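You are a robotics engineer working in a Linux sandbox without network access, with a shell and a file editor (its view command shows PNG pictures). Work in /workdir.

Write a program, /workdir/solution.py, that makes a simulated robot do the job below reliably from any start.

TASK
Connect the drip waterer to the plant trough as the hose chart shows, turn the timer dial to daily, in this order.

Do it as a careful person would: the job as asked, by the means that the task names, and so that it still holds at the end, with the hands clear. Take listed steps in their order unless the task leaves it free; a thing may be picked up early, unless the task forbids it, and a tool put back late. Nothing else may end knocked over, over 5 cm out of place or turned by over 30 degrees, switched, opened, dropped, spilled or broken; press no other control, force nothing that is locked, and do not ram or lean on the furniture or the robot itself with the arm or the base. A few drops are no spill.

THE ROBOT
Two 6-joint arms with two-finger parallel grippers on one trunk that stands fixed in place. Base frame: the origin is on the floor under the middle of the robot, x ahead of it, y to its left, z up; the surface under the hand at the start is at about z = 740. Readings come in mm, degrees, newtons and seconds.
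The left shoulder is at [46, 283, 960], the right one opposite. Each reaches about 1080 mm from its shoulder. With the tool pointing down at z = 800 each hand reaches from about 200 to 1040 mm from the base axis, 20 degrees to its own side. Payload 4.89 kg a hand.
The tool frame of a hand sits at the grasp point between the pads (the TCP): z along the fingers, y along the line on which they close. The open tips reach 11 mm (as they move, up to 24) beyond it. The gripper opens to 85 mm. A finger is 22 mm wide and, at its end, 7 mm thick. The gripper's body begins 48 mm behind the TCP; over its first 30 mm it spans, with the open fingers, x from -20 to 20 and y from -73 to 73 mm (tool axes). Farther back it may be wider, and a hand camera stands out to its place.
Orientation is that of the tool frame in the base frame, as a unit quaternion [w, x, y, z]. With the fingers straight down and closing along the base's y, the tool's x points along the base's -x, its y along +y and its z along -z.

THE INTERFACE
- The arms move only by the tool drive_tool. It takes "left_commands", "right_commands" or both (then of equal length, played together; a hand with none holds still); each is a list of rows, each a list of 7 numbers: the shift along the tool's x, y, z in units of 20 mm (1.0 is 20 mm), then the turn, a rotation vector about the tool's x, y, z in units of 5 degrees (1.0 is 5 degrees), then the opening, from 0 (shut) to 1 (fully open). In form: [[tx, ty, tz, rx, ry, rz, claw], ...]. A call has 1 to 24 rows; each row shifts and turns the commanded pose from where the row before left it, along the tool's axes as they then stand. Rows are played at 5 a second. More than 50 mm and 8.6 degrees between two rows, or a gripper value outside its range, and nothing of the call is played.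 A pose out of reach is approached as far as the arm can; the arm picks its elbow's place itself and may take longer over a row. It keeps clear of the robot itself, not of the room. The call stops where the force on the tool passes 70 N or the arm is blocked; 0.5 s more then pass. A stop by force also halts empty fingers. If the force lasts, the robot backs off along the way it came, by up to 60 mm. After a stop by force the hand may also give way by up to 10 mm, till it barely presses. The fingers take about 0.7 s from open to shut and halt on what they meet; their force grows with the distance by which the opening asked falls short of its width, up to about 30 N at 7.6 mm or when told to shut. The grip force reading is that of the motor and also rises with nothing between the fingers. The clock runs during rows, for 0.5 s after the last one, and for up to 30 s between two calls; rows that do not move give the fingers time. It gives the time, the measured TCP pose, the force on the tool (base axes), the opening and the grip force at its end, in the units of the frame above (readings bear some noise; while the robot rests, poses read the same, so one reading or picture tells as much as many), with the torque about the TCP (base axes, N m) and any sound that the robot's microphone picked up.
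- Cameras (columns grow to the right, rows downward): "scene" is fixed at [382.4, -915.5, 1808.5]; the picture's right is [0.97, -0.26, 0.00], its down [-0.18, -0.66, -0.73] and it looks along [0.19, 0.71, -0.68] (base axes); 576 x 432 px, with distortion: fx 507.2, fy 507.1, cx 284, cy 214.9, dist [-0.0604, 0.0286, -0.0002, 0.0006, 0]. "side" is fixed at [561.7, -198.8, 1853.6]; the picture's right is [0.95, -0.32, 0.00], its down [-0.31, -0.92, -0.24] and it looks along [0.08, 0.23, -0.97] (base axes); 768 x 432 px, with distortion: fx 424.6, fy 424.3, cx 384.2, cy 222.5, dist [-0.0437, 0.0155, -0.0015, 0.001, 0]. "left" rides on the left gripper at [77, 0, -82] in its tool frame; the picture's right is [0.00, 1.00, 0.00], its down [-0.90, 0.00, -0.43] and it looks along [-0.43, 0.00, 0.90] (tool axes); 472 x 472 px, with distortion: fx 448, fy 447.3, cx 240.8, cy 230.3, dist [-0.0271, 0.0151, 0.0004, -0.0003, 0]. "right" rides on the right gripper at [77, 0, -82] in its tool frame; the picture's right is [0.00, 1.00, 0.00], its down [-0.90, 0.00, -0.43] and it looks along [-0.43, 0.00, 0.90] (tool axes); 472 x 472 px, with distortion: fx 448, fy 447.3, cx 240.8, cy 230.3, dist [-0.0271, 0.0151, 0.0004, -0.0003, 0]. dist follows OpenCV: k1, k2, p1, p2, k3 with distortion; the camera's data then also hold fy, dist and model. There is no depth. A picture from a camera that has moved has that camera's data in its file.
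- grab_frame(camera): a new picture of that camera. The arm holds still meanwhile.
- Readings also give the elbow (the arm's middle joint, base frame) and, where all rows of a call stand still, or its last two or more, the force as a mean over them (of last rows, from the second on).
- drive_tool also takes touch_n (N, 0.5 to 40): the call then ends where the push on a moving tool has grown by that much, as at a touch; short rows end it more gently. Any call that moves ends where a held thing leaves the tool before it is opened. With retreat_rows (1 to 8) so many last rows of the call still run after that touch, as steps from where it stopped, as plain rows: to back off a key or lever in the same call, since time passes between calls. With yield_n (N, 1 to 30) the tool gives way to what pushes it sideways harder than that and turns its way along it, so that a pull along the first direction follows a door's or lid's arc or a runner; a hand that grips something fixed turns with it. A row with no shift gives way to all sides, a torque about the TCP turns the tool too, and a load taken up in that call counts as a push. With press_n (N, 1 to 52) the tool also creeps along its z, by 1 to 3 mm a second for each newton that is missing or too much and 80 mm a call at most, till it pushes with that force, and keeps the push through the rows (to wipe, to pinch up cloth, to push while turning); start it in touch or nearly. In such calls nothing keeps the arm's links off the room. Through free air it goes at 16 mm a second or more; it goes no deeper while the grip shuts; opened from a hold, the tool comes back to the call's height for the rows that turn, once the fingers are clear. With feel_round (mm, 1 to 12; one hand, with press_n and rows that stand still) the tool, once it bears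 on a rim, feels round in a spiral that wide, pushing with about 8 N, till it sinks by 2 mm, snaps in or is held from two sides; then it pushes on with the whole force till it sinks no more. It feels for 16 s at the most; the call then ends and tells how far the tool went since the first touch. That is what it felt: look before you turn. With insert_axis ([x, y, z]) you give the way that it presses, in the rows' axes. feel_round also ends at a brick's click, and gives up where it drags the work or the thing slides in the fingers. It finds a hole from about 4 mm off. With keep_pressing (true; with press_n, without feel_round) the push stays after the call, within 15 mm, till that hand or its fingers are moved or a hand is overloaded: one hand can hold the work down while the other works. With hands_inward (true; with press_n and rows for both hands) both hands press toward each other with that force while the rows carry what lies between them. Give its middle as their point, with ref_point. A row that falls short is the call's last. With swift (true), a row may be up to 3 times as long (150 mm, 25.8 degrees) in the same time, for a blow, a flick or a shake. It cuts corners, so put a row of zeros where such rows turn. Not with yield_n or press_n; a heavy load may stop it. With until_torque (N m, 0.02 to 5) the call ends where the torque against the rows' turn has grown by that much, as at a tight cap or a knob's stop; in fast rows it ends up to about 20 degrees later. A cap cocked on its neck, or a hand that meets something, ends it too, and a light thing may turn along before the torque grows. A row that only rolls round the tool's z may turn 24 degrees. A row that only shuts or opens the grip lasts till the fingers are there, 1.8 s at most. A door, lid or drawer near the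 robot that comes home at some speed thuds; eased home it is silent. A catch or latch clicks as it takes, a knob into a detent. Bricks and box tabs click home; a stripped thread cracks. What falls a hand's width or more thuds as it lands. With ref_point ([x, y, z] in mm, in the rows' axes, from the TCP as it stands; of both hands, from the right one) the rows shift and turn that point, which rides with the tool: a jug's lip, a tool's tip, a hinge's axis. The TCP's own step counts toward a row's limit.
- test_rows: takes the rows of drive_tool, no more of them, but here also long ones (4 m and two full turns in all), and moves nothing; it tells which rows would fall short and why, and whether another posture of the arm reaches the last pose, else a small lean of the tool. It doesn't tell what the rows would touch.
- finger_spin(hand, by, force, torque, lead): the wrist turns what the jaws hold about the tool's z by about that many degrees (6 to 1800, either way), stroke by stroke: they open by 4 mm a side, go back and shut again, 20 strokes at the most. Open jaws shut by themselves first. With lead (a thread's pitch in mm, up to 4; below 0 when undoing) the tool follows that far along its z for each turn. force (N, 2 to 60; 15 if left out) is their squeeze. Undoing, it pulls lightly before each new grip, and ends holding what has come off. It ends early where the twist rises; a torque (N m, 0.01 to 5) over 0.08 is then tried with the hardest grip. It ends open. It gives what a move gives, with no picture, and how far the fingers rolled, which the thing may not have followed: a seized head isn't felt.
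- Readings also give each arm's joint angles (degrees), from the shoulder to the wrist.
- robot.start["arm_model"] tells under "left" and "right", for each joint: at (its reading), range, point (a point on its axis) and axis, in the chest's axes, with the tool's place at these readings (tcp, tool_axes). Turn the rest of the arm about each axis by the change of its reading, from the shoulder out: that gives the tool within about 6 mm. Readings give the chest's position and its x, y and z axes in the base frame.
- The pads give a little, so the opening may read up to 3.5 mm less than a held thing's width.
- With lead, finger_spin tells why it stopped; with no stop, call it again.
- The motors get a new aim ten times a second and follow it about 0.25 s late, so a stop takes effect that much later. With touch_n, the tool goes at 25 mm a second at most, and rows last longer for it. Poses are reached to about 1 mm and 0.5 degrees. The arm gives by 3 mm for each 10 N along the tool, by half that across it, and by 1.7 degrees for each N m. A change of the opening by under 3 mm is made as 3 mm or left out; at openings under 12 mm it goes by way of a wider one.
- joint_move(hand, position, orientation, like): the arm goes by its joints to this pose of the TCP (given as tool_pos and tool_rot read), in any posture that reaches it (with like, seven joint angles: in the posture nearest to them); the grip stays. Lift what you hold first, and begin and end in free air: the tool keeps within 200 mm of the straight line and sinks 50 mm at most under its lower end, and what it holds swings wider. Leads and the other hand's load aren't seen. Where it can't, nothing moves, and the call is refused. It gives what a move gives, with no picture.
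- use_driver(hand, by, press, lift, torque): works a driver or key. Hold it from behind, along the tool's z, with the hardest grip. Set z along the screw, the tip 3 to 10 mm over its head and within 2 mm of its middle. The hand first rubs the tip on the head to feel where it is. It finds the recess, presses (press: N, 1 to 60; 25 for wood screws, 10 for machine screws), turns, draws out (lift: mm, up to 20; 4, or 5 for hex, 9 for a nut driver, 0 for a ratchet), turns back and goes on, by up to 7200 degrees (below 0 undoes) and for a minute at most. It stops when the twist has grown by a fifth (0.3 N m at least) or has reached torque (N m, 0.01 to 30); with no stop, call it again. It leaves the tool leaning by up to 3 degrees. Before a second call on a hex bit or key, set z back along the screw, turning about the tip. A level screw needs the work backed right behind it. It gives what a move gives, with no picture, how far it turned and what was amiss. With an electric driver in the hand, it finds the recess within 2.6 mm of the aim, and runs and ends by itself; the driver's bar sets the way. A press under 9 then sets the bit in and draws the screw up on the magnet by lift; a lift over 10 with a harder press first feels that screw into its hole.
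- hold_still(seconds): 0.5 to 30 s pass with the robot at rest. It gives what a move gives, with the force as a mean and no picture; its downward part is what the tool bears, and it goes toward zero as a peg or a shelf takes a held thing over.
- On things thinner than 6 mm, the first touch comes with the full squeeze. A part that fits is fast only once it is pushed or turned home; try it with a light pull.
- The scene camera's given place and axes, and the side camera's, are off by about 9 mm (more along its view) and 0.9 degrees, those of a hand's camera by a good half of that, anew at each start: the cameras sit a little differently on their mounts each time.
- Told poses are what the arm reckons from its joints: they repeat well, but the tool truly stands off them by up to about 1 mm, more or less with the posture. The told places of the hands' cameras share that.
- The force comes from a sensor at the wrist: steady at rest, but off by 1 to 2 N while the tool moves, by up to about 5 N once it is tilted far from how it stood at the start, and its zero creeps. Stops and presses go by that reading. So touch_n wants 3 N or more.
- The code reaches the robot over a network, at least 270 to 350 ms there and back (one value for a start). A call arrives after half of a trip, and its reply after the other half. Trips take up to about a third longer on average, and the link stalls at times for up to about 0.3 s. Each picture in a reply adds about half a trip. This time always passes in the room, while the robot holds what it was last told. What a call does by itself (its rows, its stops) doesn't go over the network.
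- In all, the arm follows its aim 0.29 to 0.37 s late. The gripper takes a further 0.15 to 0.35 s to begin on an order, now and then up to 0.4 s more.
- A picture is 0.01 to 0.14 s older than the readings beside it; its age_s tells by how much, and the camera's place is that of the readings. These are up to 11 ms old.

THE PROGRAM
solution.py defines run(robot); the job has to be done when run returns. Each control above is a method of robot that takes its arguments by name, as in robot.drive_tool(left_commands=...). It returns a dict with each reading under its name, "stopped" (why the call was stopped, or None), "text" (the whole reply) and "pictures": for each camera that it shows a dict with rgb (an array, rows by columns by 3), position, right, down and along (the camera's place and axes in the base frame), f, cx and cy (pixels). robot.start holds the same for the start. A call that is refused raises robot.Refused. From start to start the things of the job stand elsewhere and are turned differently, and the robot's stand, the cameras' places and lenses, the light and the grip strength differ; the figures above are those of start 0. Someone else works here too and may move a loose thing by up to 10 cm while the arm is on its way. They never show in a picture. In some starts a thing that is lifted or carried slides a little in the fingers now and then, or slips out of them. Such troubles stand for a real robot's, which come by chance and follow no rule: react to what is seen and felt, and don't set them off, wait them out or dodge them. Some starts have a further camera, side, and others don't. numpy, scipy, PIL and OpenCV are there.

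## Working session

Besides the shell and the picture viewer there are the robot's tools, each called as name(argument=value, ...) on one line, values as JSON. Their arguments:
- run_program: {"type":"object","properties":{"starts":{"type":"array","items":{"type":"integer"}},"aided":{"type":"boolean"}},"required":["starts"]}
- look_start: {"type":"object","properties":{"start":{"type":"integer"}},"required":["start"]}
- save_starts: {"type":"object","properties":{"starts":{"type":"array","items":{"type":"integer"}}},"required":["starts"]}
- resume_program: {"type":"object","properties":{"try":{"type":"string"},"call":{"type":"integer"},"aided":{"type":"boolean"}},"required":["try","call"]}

Start 0 reads:
clock: 0.0
left_tool_pos: [507.6, 238.0, 1233.1]
left_tool_rot: [0.0, 0.0, 1.0, 0.0]
left_wrist_force: [0.0, 0.0, 0.0]
left_ft_torque: [0.0, 0.0, 0.0]
left_grip_width: 85.1
left_grip_force: 0.1
left_joint angles: [6.0, -2.3, 0.0, 79.0, 76.7, 90.0, 6.0]
left_elbow: [42.0, 414.9, 1384.8]
right_tool_pos: [528.7, -186.2, 1159.2]
right_tool_rot: [0.0, 0.0, 1.0, 0.0]
right_wrist_force: [0.0, 0.0, 0.0]
right_ft_torque: [0.0, 0.0, 0.0]
right_grip_width: 85.1
right_grip_force: 0.1
right_joint angles: [11.7, 2.0, 0.0, 85.6, 87.6, 90.0, 11.7]
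right_elbow: [73.1, -410.1, 1384.7]
chest position: [-0.0, -0.0, 959.8]
chest axes: [[1.0, 0.0, 0.0], [0.0, 1.0, 0.0], [0.0, 0.0, 1.0]]
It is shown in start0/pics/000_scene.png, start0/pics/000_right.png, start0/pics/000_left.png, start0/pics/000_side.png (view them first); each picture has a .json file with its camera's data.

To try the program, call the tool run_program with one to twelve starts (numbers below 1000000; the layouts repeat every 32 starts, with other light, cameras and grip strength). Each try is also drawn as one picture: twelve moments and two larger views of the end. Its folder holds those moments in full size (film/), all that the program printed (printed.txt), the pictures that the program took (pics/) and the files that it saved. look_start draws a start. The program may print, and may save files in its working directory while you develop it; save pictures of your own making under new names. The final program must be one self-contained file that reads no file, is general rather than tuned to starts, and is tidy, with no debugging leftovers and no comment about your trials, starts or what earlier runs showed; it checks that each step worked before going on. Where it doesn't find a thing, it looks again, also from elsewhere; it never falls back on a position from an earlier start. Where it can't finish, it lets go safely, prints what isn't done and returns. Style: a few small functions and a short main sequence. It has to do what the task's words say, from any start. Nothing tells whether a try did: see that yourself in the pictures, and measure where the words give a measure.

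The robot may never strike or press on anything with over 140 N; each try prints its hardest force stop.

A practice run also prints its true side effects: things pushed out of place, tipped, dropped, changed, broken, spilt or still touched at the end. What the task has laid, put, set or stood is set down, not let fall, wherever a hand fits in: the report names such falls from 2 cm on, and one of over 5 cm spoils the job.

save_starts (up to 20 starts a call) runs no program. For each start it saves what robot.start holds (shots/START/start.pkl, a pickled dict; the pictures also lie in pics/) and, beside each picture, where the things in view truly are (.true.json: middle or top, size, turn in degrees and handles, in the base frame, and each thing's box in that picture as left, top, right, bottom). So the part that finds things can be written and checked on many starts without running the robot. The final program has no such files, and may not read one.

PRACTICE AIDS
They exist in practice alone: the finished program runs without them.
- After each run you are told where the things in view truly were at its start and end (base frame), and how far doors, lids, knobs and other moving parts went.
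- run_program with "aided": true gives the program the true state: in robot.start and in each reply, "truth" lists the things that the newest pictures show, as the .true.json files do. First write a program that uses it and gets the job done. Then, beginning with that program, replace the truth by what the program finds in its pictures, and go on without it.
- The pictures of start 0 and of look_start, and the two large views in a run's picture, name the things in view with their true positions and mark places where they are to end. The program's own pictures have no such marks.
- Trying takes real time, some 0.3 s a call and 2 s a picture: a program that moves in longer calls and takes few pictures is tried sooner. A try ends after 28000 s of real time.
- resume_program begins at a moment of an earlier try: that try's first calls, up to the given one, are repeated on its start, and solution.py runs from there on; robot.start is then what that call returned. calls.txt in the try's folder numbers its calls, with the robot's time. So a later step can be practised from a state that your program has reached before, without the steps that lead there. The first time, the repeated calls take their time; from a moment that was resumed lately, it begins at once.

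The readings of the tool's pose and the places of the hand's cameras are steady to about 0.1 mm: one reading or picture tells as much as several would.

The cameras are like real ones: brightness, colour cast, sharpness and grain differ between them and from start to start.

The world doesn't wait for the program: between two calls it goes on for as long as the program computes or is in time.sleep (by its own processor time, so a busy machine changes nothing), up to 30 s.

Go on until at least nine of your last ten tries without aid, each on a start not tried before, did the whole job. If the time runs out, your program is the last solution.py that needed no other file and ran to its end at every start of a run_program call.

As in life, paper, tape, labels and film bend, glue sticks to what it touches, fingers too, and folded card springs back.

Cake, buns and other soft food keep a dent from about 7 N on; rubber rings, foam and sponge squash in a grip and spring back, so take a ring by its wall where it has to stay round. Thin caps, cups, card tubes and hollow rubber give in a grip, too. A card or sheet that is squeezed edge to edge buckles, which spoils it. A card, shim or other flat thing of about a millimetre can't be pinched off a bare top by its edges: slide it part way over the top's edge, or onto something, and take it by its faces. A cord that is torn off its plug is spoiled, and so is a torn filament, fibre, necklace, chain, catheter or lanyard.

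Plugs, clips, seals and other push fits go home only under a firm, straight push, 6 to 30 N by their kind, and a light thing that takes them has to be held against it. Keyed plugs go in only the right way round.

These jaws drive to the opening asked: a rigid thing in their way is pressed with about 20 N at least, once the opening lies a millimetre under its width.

```bash
cd /workdir; ls -laR . | head -50; cat start0/pics/*.json | head -150; nproc; python3 -V; python3 -c "import cv2, numpy, scipy; print(cv2.__version__, numpy.__version__, scipy.__version__)"
```

```text
.:
total 16
drwxr-xr-x  4 agent agent 4096 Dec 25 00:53 .
drwxr-xr-x 22 root  root  4096 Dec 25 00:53 ..
drwxr-xr-x  2 agent agent 4096 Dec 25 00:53 pics
drwxr-xr-x  3 agent agent 4096 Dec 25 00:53 start0

./pics:
total 8
drwxr-xr-x 2 agent agent 4096 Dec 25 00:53 .
drwxr-xr-x 4 agent agent 4096 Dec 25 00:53 ..

./start0:
total 12
drwxr-xr-x 3 agent agent 4096 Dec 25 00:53 .
drwxr-xr-x 4 agent agent 4096 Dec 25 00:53 ..
drwxr-xr-x 2 agent agent 4096 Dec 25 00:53 pics

./start0/pics:
total 1452
drwxr-xr-x 2 agent agent   4096 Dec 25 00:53 .
drwxr-xr-x 3 agent agent   4096 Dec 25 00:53 ..
-rw-r--r-- 1 agent agent    274 Jan  1  1970 000_left.json
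-rw-r--r-- 1 agent agent 258464 Jan  1  1970 000_left.png
-rw-r--r-- 1 agent agent    273 Jan  1  1970 000_right.json
-rw-r--r-- 1 agent agent 350373 Jan  1  1970 000_right.png
-rw-r--r-- 1 agent agent    275 Jan  1  1970 000_scene.json
-rw-r--r-- 1 agent agent 362155 Jan  1  1970 000_scene.png
-rw-r--r-- 1 agent agent    275 Jan  1  1970 000_side.json
-rw-r--r-- 1 agent agent 479630 Jan  1  1970 000_side.png
{"position": [430.5, 238.2, 1315.2], "right": [0.0009, 1.0, -0.0011], "down": [0.9027, -0.0002, 0.4303], "along": [0.4303, -0.0013, -0.9027], "f": 448.0, "cx": 240.8, "cy": 230.3, "fy": 447.3, "dist": [-0.0271, 0.0151, 0.0004, -0.0003, 0], "model": "radial", "age_s": 0.027}{"position": [450.8, -186.1, 1239.7], "right": [0.0006, 1.0, -0.0003], "down": [0.903, -0.0005, 0.4296], "along": [0.4296, -0.0006, -0.903], "f": 448.0, "cx": 240.8, "cy": 230.3, "fy": 447.3, "dist": [-0.0271, 0.0151, 0.0004, -0.0003, 0], "model": "radial", "age_s": 0.046}{"position": [382.4, -915.5, 1808.5], "right": [0.9662, -0.2576, 0.0], "down": [-0.176, -0.6602, -0.7302], "along": [0.1881, 0.7055, -0.6832], "f": 507.2, "cx": 284.0, "cy": 214.9, "fy": 507.1, "dist": [-0.0604, 0.0286, -0.0002, 0.0006, 0], "model": "radial", "age_s": 0.097}{"position": [561.7, -198.8, 1853.6], "right": [0.9465, -0.3227, 0.0], "down": [-0.3134, -0.9192, -0.2382], "along": [0.0769, 0.2255, -0.9712], "f": 424.6, "cx": 384.2, "cy": 222.5, "fy": 424.3, "dist": [-0.0437, 0.0155, -0.0015, 0.001, 0], "model": "radial", "age_s": 0.081}2
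Python 3.13.15
4.12.0 2.3.5 1.16.1
```

View /workdir/start0/pics/000_scene.png

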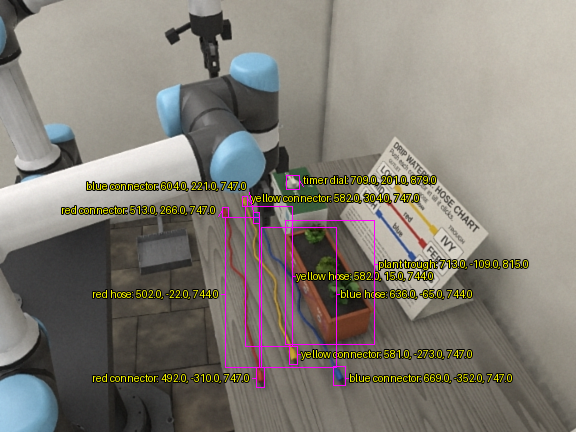

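View /workdir/start0/pics/000_side.png

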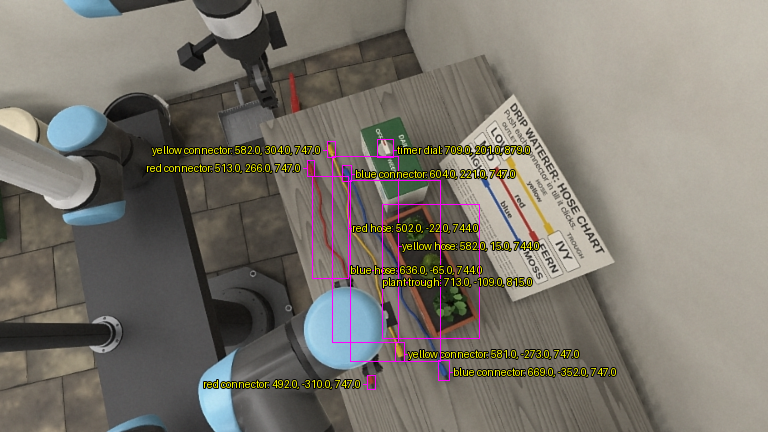

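View /workdir/start0/pics/000_left.png

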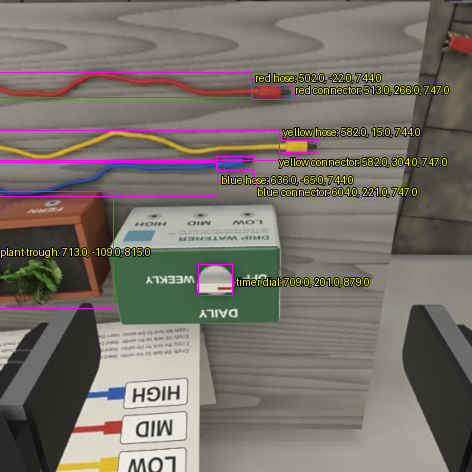

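View /workdir/start0/pics/000_right.png

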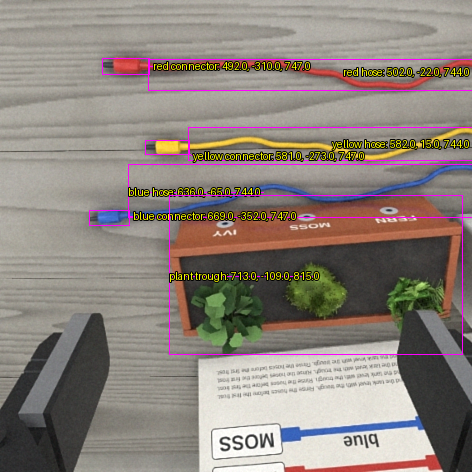

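save_starts(starts=[0,1,2,3,4,5,6,7,8,9,10,11,12,13,14,15])

```text
shots/0: start.pkl, pics/000_scene.true.json, pics/000_right.true.json, pics/000_left.true.json, pics/000_side.true.json
shots/1: start.pkl, pics/000_scene.true.json, pics/000_right.true.json, pics/000_left.true.json, pics/000_side.true.json
shots/2: start.pkl, pics/000_scene.true.json, pics/000_right.true.json, pics/000_left.true.json, pics/000_side.true.json
shots/3: start.pkl, pics/000_scene.true.json, pics/000_right.true.json, pics/000_left.true.json, pics/000_side.true.json
shots/4: start.pkl, pics/000_scene.true.json, pics/000_right.true.json, pics/000_left.true.json, pics/000_side.true.json
shots/5: start.pkl, pics/000_scene.true.json, pics/000_right.true.json, pics/000_left.true.json, pics/000_side.true.json
shots/6: start.pkl, pics/000_scene.true.json, pics/000_right.true.json, pics/000_left.true.json, pics/000_side.true.json
shots/7: start.pkl, pics/000_scene.true.json, pics/000_right.true.json, pics/000_left.true.json, pics/000_side.true.json
shots/8: start.pkl, pics/000_scene.true.json, pics/000_right.true.json, pics/000_left.true.json, pics/000_side.true.json
shots/9: start.pkl, pics/000_scene.true.json, pics/000_right.true.json, pics/000_left.true.json, pics/000_side.true.json
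shots/10: start.pkl, pics/000_scene.true.json, pics/000_right.true.json, pics/000_left.true.json, pics/000_side.true.json
shots/11: start.pkl, pics/000_scene.true.json, pics/000_right.true.json, pics/000_left.true.json, pics/000_side.true.json
shots/12: start.pkl, pics/000_scene.true.json, pics/000_right.true.json, pics/000_left.true.json, pics/000_side.true.json
shots/13: start.pkl, pics/000_scene.true.json, pics/000_right.true.json, pics/000_left.true.json, pics/000_side.true.json
shots/14: start.pkl, pics/000_scene.true.json, pics/000_right.true.json, pics/000_left.true.json, pics/000_side.true.json
shots/15: start.pkl, pics/000_scene.true.json, pics/000_right.true.json, pics/000_left.true.json, pics/000_side.true.json
```

```bash
cd /workdir; ls -R shots/0; for f in shots/0/pics/*left.true.json shots/0/pics/*scene.true.json; do cat $f; echo; done; python3 -c "
import pickle
d=pickle.load(open('shots/0/start.pkl','rb'))
for k,v in d.items():
    if k=='pictures':
        for c,p in v.items(): print(c,{a:(b if a!='rgb' else b.shape) for a,b in p.items()})
    else: print(k,repr(v))
"; pip list 2>/dev/null; fc-list | head -30
```

```text
shots/0:
pics
start.pkl

shots/0/pics:
000_left.json
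000_left.png
000_left.true.json
000_right.json
000_right.png
000_right.true.json
000_scene.json
000_scene.png
000_scene.true.json
000_side.json
000_side.png
000_side.true.json
{"time_s": 0.0, "things": [{"name": "yellow hose", "centre": [582.0, 15.0, 744.0], "corners": [[582.0, 281.0, 747.0], [581.0, -251.0, 747.0], [581.0, -251.0, 747.0], [582.0, 281.0, 747.0]], "top_z": 747.0, "box": [-3, 130, 279, 160]}, {"name": "yellow connector", "centre": [582.0, 304.0, 747.0], "size": [15.0, 15.0, 49.0], "yaw": -6.0, "tilt": 90, "foot_top_z": [740.0, 755.0], "box": [279, 140, 317, 152]}, {"name": "yellow connector", "centre": [581.0, -273.0, 747.0], "size": [15.0, 15.0, 49.0], "yaw": -7.0, "tilt": 90, "foot_top_z": [740.0, 755.0]}, {"name": "red hose", "centre": [502.0, -22.0, 744.0], "corners": [[512.0, 244.0, 747.0], [493.0, -288.0, 747.0], [493.0, -288.0, 747.0], [512.0, 244.0, 747.0]], "top_z": 747.0, "box": [-3, 72, 251, 97]}, {"name": "red connector", "centre": [513.0, 266.0, 747.0], "size": [15.0, 15.0, 49.0], "yaw": -7.0, "tilt": 90, "foot_top_z": [740.0, 755.0], "box": [251, 85, 291, 99]}, {"name": "red connector", "centre": [492.0, -310.0, 747.0], "size": [15.0, 15.0, 49.0], "yaw": -9.0, "tilt": 90, "foot_top_z": [740.0, 755.0]}, {"name": "blue hose", "centre": [636.0, -65.0, 744.0], "corners": [[607.0, 199.0, 747.0], [666.0, -330.0, 747.0], [666.0, -330.0, 747.0], [607.0, 199.0, 747.0]], "top_z": 747.0, "box": [-4, 162, 217, 196]}, {"name": "blue connector", "centre": [604.0, 221.0, 747.0], "size": [15.0, 15.0, 49.0], "yaw": 0.0, "tilt": 90, "foot_top_z": [740.0, 755.0], "box": [216, 156, 253, 170]}, {"name": "blue connector", "centre": [669.0, -352.0, 747.0], "size": [15.0, 15.0, 49.0], "yaw": -3.0, "tilt": 90, "foot_top_z": [740.0, 755.0]}, {"name": "timer dial", "centre":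 [709.0, 201.0, 879.0], "handles": [[709.0, 201.0, 883.0]], "moves": "turns", "axis": [0.0, 0.0, -1.0], "pivot": [709.0, 201.0, 870.0], "now": 0.0, "shut_open": [0.0, 180.0], "box": [198, 264, 232, 295]}, {"name": "plant trough", "centre": [713.0, -109.0, 815.0], "size": [306.0, 116.0, 151.0], "yaw": -85.0, "tilt": 0, "foot_top_z": [740.0, 891.0], "box": [-4, 191, 113, 308]}]}
{"time_s": 0.0, "things": [{"name": "yellow hose", "centre": [582.0, 15.0, 744.0], "corners": [[582.0, 281.0, 747.0], [581.0, -251.0, 747.0], [581.0, -251.0, 747.0], [582.0, 281.0, 747.0]], "top_z": 747.0, "box": [245, 206, 292, 346]}, {"name": "yellow connector", "centre": [582.0, 304.0, 747.0], "size": [15.0, 15.0, 49.0], "yaw": -6.0, "tilt": 90, "foot_top_z": [740.0, 755.0], "box": [242, 196, 247, 206]}, {"name": "yellow connector", "centre": [581.0, -273.0, 747.0], "size": [15.0, 15.0, 49.0], "yaw": -7.0, "tilt": 90, "foot_top_z": [740.0, 755.0], "box": [289, 346, 297, 364]}, {"name": "red hose", "centre": [502.0, -22.0, 744.0], "corners": [[512.0, 244.0, 747.0], [493.0, -288.0, 747.0], [493.0, -288.0, 747.0], [512.0, 244.0, 747.0]], "top_z": 747.0, "box": [225, 217, 259, 367]}, {"name": "red connector", "centre": [513.0, 266.0, 747.0], "size": [15.0, 15.0, 49.0], "yaw": -7.0, "tilt": 90, "foot_top_z": [740.0, 755.0], "box": [222, 207, 228, 217]}, {"name": "red connector", "centre": [492.0, -310.0, 747.0], "size": [15.0, 15.0, 49.0], "yaw": -9.0, "tilt": 90, "foot_top_z": [740.0, 755.0], "box": [256, 367, 264, 387]}, {"name": "blue hose", "centre": [636.0, -65.0, 744.0], "corners": [[607.0, 199.0, 747.0], [666.0, -330.0, 747.0], [666.0, -330.0, 747.0], [607.0, 199.0, 747.0]], "top_z": 747.0, "box": [261, 227, 336, 367]}, {"name": "blue connector", "centre": [604.0, 221.0, 747.0], "size": [15.0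, 15.0, 49.0], "yaw": 0.0, "tilt": 90, "foot_top_z": [740.0, 755.0], "box": [253, 212, 259, 223]}, {"name": "blue connector", "centre": [669.0, -352.0, 747.0], "size": [15.0, 15.0, 49.0], "yaw": -3.0, "tilt": 90, "foot_top_z": [740.0, 755.0], "box": [333, 366, 345, 385]}, {"name": "timer dial", "centre": [709.0, 201.0, 879.0], "handles": [[709.0, 201.0, 883.0]], "moves": "turns", "axis": [0.0, 0.0, -1.0], "pivot": [709.0, 201.0, 870.0], "now": 0.0, "shut_open": [0.0, 180.0], "box": [286, 175, 299, 189]}, {"name": "plant trough", "centre": [713.0, -109.0, 815.0], "size": [306.0, 116.0, 151.0], "yaw": -85.0, "tilt": 0, "foot_top_z": [740.0, 891.0], "box": [285, 220, 374, 344]}]}
stopped None
text 'clock: 0.0\nleft_tool_pos: [507.6, 238.0, 1233.1]\nleft_tool_rot: [0.0, 0.0, 1.0, 0.0]\nleft_wrist_force: [0.0, 0.0, 0.0]\nleft_ft_torque: [0.0, 0.0, 0.0]\nleft_grip_width: 85.1\nleft_grip_force: 0.1\nleft_joint angles: [6.0, -2.3, 0.0, 79.0, 76.7, 90.0, 6.0]\nleft_elbow: [42.0, 414.9, 1384.8]\nright_tool_pos: [528.7, -186.2, 1159.2]\nright_tool_rot: [0.0, 0.0, 1.0, 0.0]\nright_wrist_force: [0.0, 0.0, 0.0]\nright_ft_torque: [0.0, 0.0, 0.0]\nright_grip_width: 85.1\nright_grip_force: 0.1\nright_joint angles: [11.7, 2.0, 0.0, 85.6, 87.6, 90.0, 11.7]\nright_elbow: [73.1, -410.1, 1384.7]\nchest position: [-0.0, -0.0, 959.8]\nchest axes: [[1.0, 0.0, 0.0], [0.0, 1.0, 0.0], [0.0, 0.0, 1.0]]'
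clock 0.0
left_tool_pos [507.6, 238.0, 1233.1]
left_tool_rot [0.0, 0.0, 1.0, 0.0]
left_wrist_force [0.0, 0.0, 0.0]
left_ft_torque [0.0, 0.0, 0.0]
left_grip_width 85.1
left_grip_force 0.1
left_joint angles [6.0, -2.3, 0.0, 79.0, 76.7, 90.0, 6.0]
left_elbow [42.0, 414.9, 1384.8]
right_tool_pos [528.7, -186.2, 1159.2]
right_tool_rot [0.0, 0.0, 1.0, 0.0]
right_wrist_force [0.0, 0.0, 0.0]
right_ft_torque [0.0, 0.0, 0.0]
right_grip_width 85.1
right_grip_force 0.1
right_joint angles [11.7, 2.0, 0.0, 85.6, 87.6, 90.0, 11.7]
right_elbow [73.1, -410.1, 1384.7]
chest position [-0.0, -0.0, 959.8]
chest axes [[1.0, 0.0, 0.0], [0.0, 1.0, 0.0], [0.0, 0.0, 1.0]]
scene {'position': array([ 382.4, -915.5, 1808.5]), 'right': array([ 0.9662, -0.2576,  0.    ]), 'down': array([-0.176 , -0.6602, -0.7302]), 'along': array([ 0.1881,  0.7055, -0.6832]), 'f': 507.2, 'cx': 284.0, 'cy': 214.9, 'fy': 507.1, 'dist': array([-0.0604,  0.0286, -0.0002,  0.0006,  0.    ]), 'model': 'radial', 'age_s': 0.097, 'rgb': (432, 576, 3)}
right {'position': array([ 450.8, -186.1, 1239.7]), 'right': array([ 6.e-04,  1.e+00, -3.e-04]), 'down': array([ 9.030e-01, -5.000e-04,  4.296e-01]), 'along': array([ 4.296e-01, -6.000e-04, -9.030e-01]), 'f': 448.0, 'cx': 240.8, 'cy': 230.3, 'fy': 447.3, 'dist': array([-0.0271,  0.0151,  0.0004, -0.0003,  0.    ]), 'model': 'radial', 'age_s': 0.046, 'rgb': (472, 472, 3)}
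left {'position': array([ 430.5,  238.2, 1315.2]), 'right': array([ 9.0e-04,  1.0e+00, -1.1e-03]), 'down': array([ 9.027e-01, -2.000e-04,  4.303e-01]), 'along': array([ 0.4303, -0.0013, -0.9027]), 'f': 448.0, 'cx': 240.8, 'cy': 230.3, 'fy': 447.3, 'dist': array([-0.0271,  0.0151,  0.0004, -0.0003,  0.    ]), 'model': 'radial', 'age_s': 0.027, 'rgb': (472, 472, 3)}
side {'position': array([ 561.7, -198.8, 1853.6]), 'right': array([ 0.9465, -0.3227,  0.    ]), 'down': array([-0.3134, -0.9192, -0.2382]), 'along': array([ 0.0769,  0.2255, -0.9712]), 'f': 424.6, 'cx': 384.2, 'cy': 222.5, 'fy': 424.3, 'dist': array([-0.0437,  0.0155, -0.0015,  0.001 ,  0.    ]), 'model': 'radial', 'age_s': 0.081, 'rgb': (432, 768, 3)}
arm_model {'left': {'at': [6.03, -2.34, 0.0, 78.98, 76.68, 90.0, 6.01], 'range': [[-170.0, 170.0], [-95.0, 112.0], [0.0, 0.0], [2.0, 164.0], [-66.0, 273.0], [-170.0, 170.0], [-175.0, 175.0]], 'point': [[60.0, 420.0, 0.0], [45.5, 282.8, 0.0], [45.5, 282.8, 0.0], [42.0, 414.9, 424.6], [421.3, 374.8, 515.2], [408.0, 248.5, 515.2], [507.5, 238.0, 415.3]], 'axis': [[0.0, 0.0, -1.0], [0.105, 0.9945, 0.0], [0.0, 0.0, 0.0], [0.105, 0.9945, 0.0], [-0.105, -0.9945, 0.0], [0.9945, -0.105, 0.0007], [-0.0007, 0.0, 1.0]], 'slides': [False, False, False, False, False, False, False], 'tcp': [507.6, 238.0, 273.2], 'tool_axes': [[-1.0, 0.0003, -0.0007], [0.0003, 1.0, 0.0], [0.0007, 0.0, -1.0]]}, 'right': {'at': [11.66, 1.97, 0.0, 85.63, 87.59, 89.96, 11.66], 'range': [[-170.0, 170.0], [-95.0, 112.0], [0.0, 0.0], [2.0, 164.0], [-66.0, 273.0], [-170.0, 170.0], [-175.0, 175.0]], 'point': [[60.0, -420.0, 0.0], [32.1, -284.8, 0.0], [32.1, -284.8, 0.0], [72.9, -410.2, 424.7], [456.5, -331.0, 441.1], [430.8, -206.7, 441.1], [528.7, -186.4, 341.1]], 'axis': [[0.0, 0.0, 1.0], [-0.2021, 0.9794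, 0.0], [0.0, 0.0, 0.0], [-0.2021, 0.9794, 0.0], [0.2021, -0.9794, 0.0], [-0.9794, -0.2021, 0.0003], [-0.0004, 0.0006, -1.0]], 'slides': [False, False, False, False, False, False, False], 'tcp': [528.6, -186.3, 199.1], 'tool_axes': [[-1.0, 0.0, 0.0004], [0.0, 1.0, 0.0006], [-0.0004, 0.0006, -1.0]]}}bash: fc-list: command not found
```

```bash
cd /workdir; mkdir -p tools view; cat > tools/mont.py <<'E'
import sys, cv2, numpy as np
def mont(files,out,cols=3,scale=1.0,label=True):
    ims=[cv2.imread(f) for f in files]
    ims=[cv2.resize(i,None,fx=scale,fy=scale,interpolation=cv2.INTER_CUBIC if scale>1 else cv2.INTER_AREA) for i in ims]
    h=max(i.shape[0] for i in ims); w=max(i.shape[1] for i in ims)
    rows=(len(ims)+cols-1)//cols
    M=np.zeros((rows*h,cols*w,3),np.uint8)
    for k,i in enumerate(ims):
        if label: cv2.putText(i,'/'.join(files[k].split('/')[-3:]).replace('pics/','').replace('.png',''),(3,12),0,0.4,(255,0,255),1)
        M[k//cols*h:k//cols*h+i.shape[0],k%cols*w:k%cols*w+i.shape[1]]=i
    cv2.imwrite(out,M)
if __name__=='__main__':
    mont(sys.argv[4:],sys.argv[1],int(sys.argv[2]),float(sys.argv[3]))
E
python3 tools/mont.py view/a.png 3 1 shots/{0,1,2,3,4,5,6,7,8}/pics/000_scene.png; python3 -c "
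import importlib
for m in ['PIL','matplotlib','skimage','sklearn','torch','numba']:
    try: print(m, importlib.import_module(m).__version__)
    except Exception as e: print(m,'no')
"; find / -name "*.ttf" -o -name "*.otf" 2>/dev/null | head -20
```

```text
PIL 12.3.0
matplotlib no
skimage no
sklearn no
torch no
numba no
```

View /workdir/view/a.png

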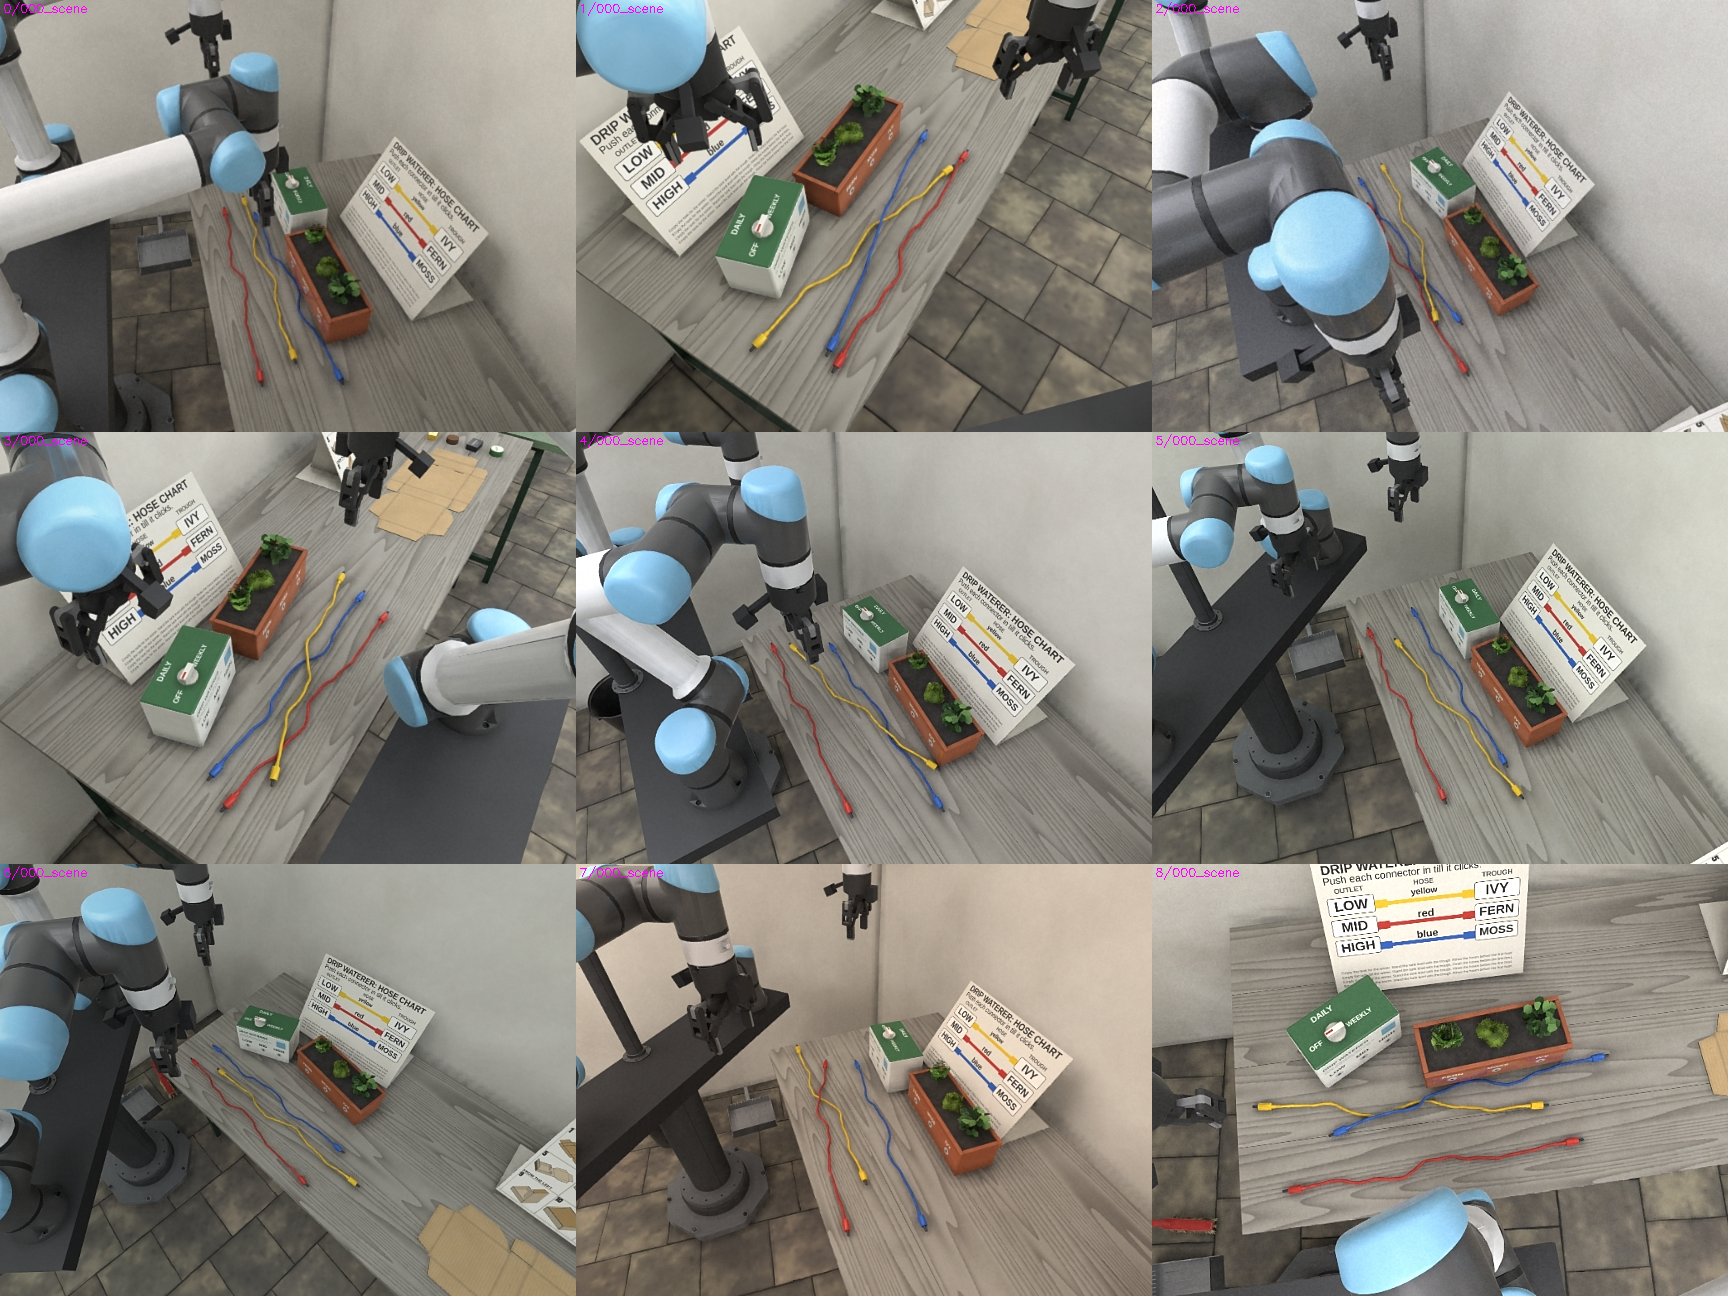

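```bash
cd /workdir; python3 tools/mont.py view/a.png 3 1 shots/{9,10,11,12,13,14,15}/pics/000_scene.png; python3 tools/mont.py view/b.png 4 1 shots/{1,2,3,4,5,6}/pics/000_{right,left}.png
cat > tools/summ.py <<'E'
import json,glob,pickle,sys,os
for s in sorted(int(x) for x in os.listdir('shots')):
    d=pickle.load(open(f'shots/{s}/start.pkl','rb'))
    T={}
    for f in glob.glob(f'shots/{s}/pics/*.true.json'):
        for t in json.load(open(f))['things']:
            T[(t['name'],tuple(t['centre']))]=t
    print(s,list(d['pictures']),d['left_tool_pos'],d['left_tool_rot'],d['right_tool_pos'],d['right_tool_rot'],d['chest position'])
    print('    ',' | '.join(f"{k[0].replace('connector','c')} {[int(x) for x in k[1]]} {t.get('yaw',t.get('now',''))}" for k,t in sorted(T.items()) if 'hose' not in k[0]))
E
python3 tools/summ.py
```

```text
0 ['scene', 'right', 'left', 'side'] [507.6, 238.0, 1233.1] [0.0, 0.0, 1.0, 0.0] [528.7, -186.2, 1159.2] [0.0, 0.0, 1.0, 0.0] [-0.0, -0.0, 959.8]
     blue c [604, 221, 747] 0.0 | blue c [669, -352, 747] -3.0 | plant trough [713, -109, 815] -85.0 | red c [492, -310, 747] -9.0 | red c [513, 266, 747] -7.0 | timer dial [709, 201, 879] 0.0 | yellow c [581, -273, 747] -7.0 | yellow c [582, 304, 747] -6.0
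1 ['scene', 'right', 'left', 'side'] [461.7, 317.4, 1210.4] [0.0, 0.0, 1.0, 0.0] [541.7, -146.3, 1148.1] [0.001, 0.0, 1.0, 0.0] [0.1, -0.0, 960.0]
     blue c [368, 220, 747] -127.0 | blue c [845, -102, 747] 52.0 | drip waterer [598, 307, 805] -27.0 | red c [335, 214, 747] 40.0 | red c [759, -178, 747] 32.0 | timer dial [571, 307, 879] 0.0 | yellow c [404, 354, 747] 26.0 | yellow c [726, -126, 747] 11.0
2 ['scene', 'right', 'left', 'side'] [472.2, -49.9, 1148.4] [-0.001, -0.001, 1.0, 0.0] [205.0, -791.9, 1238.3] [0.0, -0.001, 1.0, 0.0] [0.0, -0.1, 959.9]
     blue c [346, -56, 747] -2.0 | blue c [420, -628, 747] -1.0 | drip waterer [568, -235, 805] -80.0 | red c [337, -175, 747] -4.0 | red c [375, -751, 747] -4.0 | timer dial [551, -213, 879] 0.0 | yellow c [369, -599, 748] 88.0 | yellow c [439, -30, 747] -6.0
3 ['scene', 'right', 'left', 'side'] [474.3, -13.0, 1162.3] [0.0, 0.0, 1.0, 0.0] [347.1, -440.4, 1145.6] [0.001, -0.001, 1.0, -0.002] [0.1, -0.0, 960.1]
     blue c [394, -627, 747] -8.0 | blue c [419, -52, 747] -7.0 | drip waterer [552, -160, 805] -74.0 | plant trough [580, -460, 815] -81.0 | red c [314, -592, 747] -15.0 | red c [360, -17, 747] -13.0 | timer dial [533, -140, 879] 0.0 | yellow c [318, -107, 748] 109.0 | yellow c [469, -664, 747] -4.0
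4 ['scene', 'right', 'left', 'side'] [383.0, -63.6, 1174.5] [0.0, -0.001, 1.0, 0.0] [323.1, -458.3, 1184.4] [0.0, -0.001, 1.0, -0.002] [0.1, -0.1, 960.1]
     blue c [508, -720, 747] -21.0 | blue c [514, -142, 747] -11.0 | red c [311, -622, 747] -11.0 | red c [346, -46, 747] -8.0 | timer dial [622, -182, 879] 0.0 | yellow c [403, -77, 747] 4.0 | yellow c [553, -634, 748] 112.0
5 ['scene', 'right', 'left', 'side'] [480.3, 289.8, 1187.9] [0.001, -0.001, 1.0, -0.001] [385.7, -41.6, 1192.5] [0.001, 0.0, 1.0, 0.0] [0.0, -0.1, 959.9]
     blue c [461, 334, 747] 43.0 | blue c [899, -41, 747] 40.0 | drip waterer [647, 332, 805] -43.0 | red c [372, 199, 747] 42.0 | red c [794, -195, 747] 40.0 | timer dial [620, 339, 879] 0.0 | yellow c [472, 197, 747] 52.0 | yellow c [962, -108, 747] 51.0
6 ['scene', 'right', 'left', 'side'] [536.1, 164.0, 1175.0] [0.0, 0.0, 1.0, 0.0] [520.2, -207.8, 1214.1] [-0.001, -0.001, 1.0, 0.0] [0.0, 0.2, 960.0]
     blue c [484, 171, 747] 39.0 | blue c [894, -235, 747] 36.0 | drip waterer [683, 185, 805] -23.0 | red c [408, 111, 747] 35.0 | red c [777, -332, 747] 33.0 | timer dial [656, 182, 879] 0.0 | yellow c [511, 62, 747] 39.0 | yellow c [925, -340, 747] 39.0
7 ['scene', 'right', 'left', 'side'] [552.7, 393.0, 1163.1] [0.0, 0.0, 1.0, 0.0] [540.7, -148.2, 1146.5] [0.0, 0.0, 1.0, 0.0] [0.0, 0.0, 960.0]
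     blue c [588, 301, 747] 33.0 | blue c [951, -147, 747] 30.0 | drip waterer [709, 327, 805] -50.0 | red c [490, 258, 748] 101.0 | red c [798, -226, 747] 23.0 | timer dial [683, 337, 879] 0.0 | yellow c [360, 295, 747] 31.0 | yellow c [782, -92, 747] 35.0
8 ['scene', 'right', 'left', 'side'] [387.2, -24.1, 1187.6] [0.0, 0.0, 1.0, 0.0] [303.4, -775.3, 1202.9] [0.0, 0.0, 1.0, -0.001] [-0.1, 0.1, 960.0]
     blue c [442, -164, 748] 104.0 | blue c [527, -734, 747] -126.0 | red c [336, -63, 747] -3.0 | red c [354, -639, 747] -5.0 | timer dial [611, -192, 879] 0.0 | yellow c [440, -582, 747] -10.0 | yellow c [516, -12, 747] -13.0
9 ['scene', 'right', 'left', 'side'] [424.7, 210.6, 1241.0] [-0.001, 0.0, 1.0, 0.0] [513.7, -223.8, 1167.1] [-0.001, 0.0, 1.0, 0.001] [-0.3, 0.0, 959.8]
     blue c [444, 237, 747] 33.0 | blue c [838, -185, 747] 29.0 | red c [520, -15, 747] 52.0 | red c [1009, -321, 747] 48.0 | timer dial [672, 182, 879] 0.0 | yellow c [414, 185, 747] 38.0 | yellow c [791, -247, 748] 121.0
10 ['scene', 'right', 'left', 'side'] [504.9, 242.5, 1204.3] [0.0, 0.001, 1.0, 0.0] [379.4, -81.7, 1218.8] [0.0, 0.0, 1.0, 0.0] [0.0, -0.2, 959.9]
     blue c [447, 393, 748] -167.0 | blue c [552, -172, 748] 72.0 | red c [497, -251, 747] -45.0 | red c [537, 324, 747] -162.0 | timer dial [739, 249, 879] 0.0 | yellow c [563, -340, 747] -17.0 | yellow c [669, 227, 747] -17.0
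11 ['scene', 'right', 'left', 'side'] [477.7, 293.5, 1170.6] [0.0, 0.0, 1.0, 0.0] [516.1, -218.2, 1200.7] [0.0, 0.0, 1.0, 0.0] [0.1, 0.1, 960.1]
     blue c [514, 209, 747] 34.0 | blue c [886, -232, 747] 31.0 | drip waterer [674, 224, 805] -48.0 | red c [315, 157, 747] 39.0 | red c [715, -258, 747] 37.0 | timer dial [648, 233, 879] 0.0 | yellow c [380, 183, 747] 38.0 | yellow c [785, -228, 747] 38.0
12 ['scene', 'right', 'left', 'side'] [474.1, -15.6, 1167.8] [0.0, 0.0, 1.0, 0.0] [156.9, -797.5, 1156.2] [0.001, 0.0, 1.0, 0.0] [-0.1, 0.1, 959.9]
     blue c [429, -103, 747] -4.0 | blue c [463, -679, 747] -8.0 | drip waterer [554, -209, 805] -85.0 | red c [324, -706, 747] -5.0 | red c [337, -129, 747] -5.0 | timer dial [539, -186, 879] 0.0 | yellow c [405, -37, 747] -18.0 | yellow c [477, -588, 748] 122.0
13 ['scene', 'right', 'left', 'side'] [382.6, -68.2, 1189.7] [0.0, -0.002, 1.0, 0.0] [420.4, -433.3, 1176.4] [0.0, 0.0, 1.0, 0.001] [0.0, -0.0, 960.0]
     blue c [446, -234, 747] -167.0 | blue c [521, -805, 748] 33.0 | drip waterer [572, -364, 805] -95.0 | red c [334, -728, 747] -12.0 | red c [381, -153, 747] -9.0 | timer dial [561, -339, 879] 0.0 | yellow c [405, -320, 747] -5.0 | yellow c [505, -884, 747] -171.0
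14 ['scene', 'right', 'left', 'side'] [491.1, 269.8, 1209.8] [0.0, 0.0, 1.0, 0.0] [450.3, -148.3, 1201.4] [0.0, 0.0, 1.0, 0.0] [0.1, 0.2, 960.0]
     blue c [442, 204, 747] 36.0 | blue c [833, -217, 747] 11.0 | drip waterer [637, 186, 805] -45.0 | red c [434, 107, 747] 34.0 | red c [791, -346, 747] 31.0 | timer dial [611, 194, 879] 0.0 | yellow c [520, 48, 747] -134.0 | yellow c [1002, -259, 747] 55.0
15 ['scene', 'right', 'left', 'side'] [495.6, 262.1, 1180.2] [0.0, 0.001, 1.0, -0.001] [533.5, -172.7, 1154.9] [-0.002, 0.0, 1.0, 0.0] [-0.1, 0.1, 959.9]
     blue c [533, 166, 747] 21.0 | blue c [889, -288, 747] 27.0 | drip waterer [701, 191, 805] -36.0 | red c [517, 5, 747] 65.0 | red c [988, -286, 747] -130.0 | timer dial [674, 195, 879] 0.0 | yellow c [491, 230, 747] 38.0 | yellow c [850, -216, 747] 18.0
```

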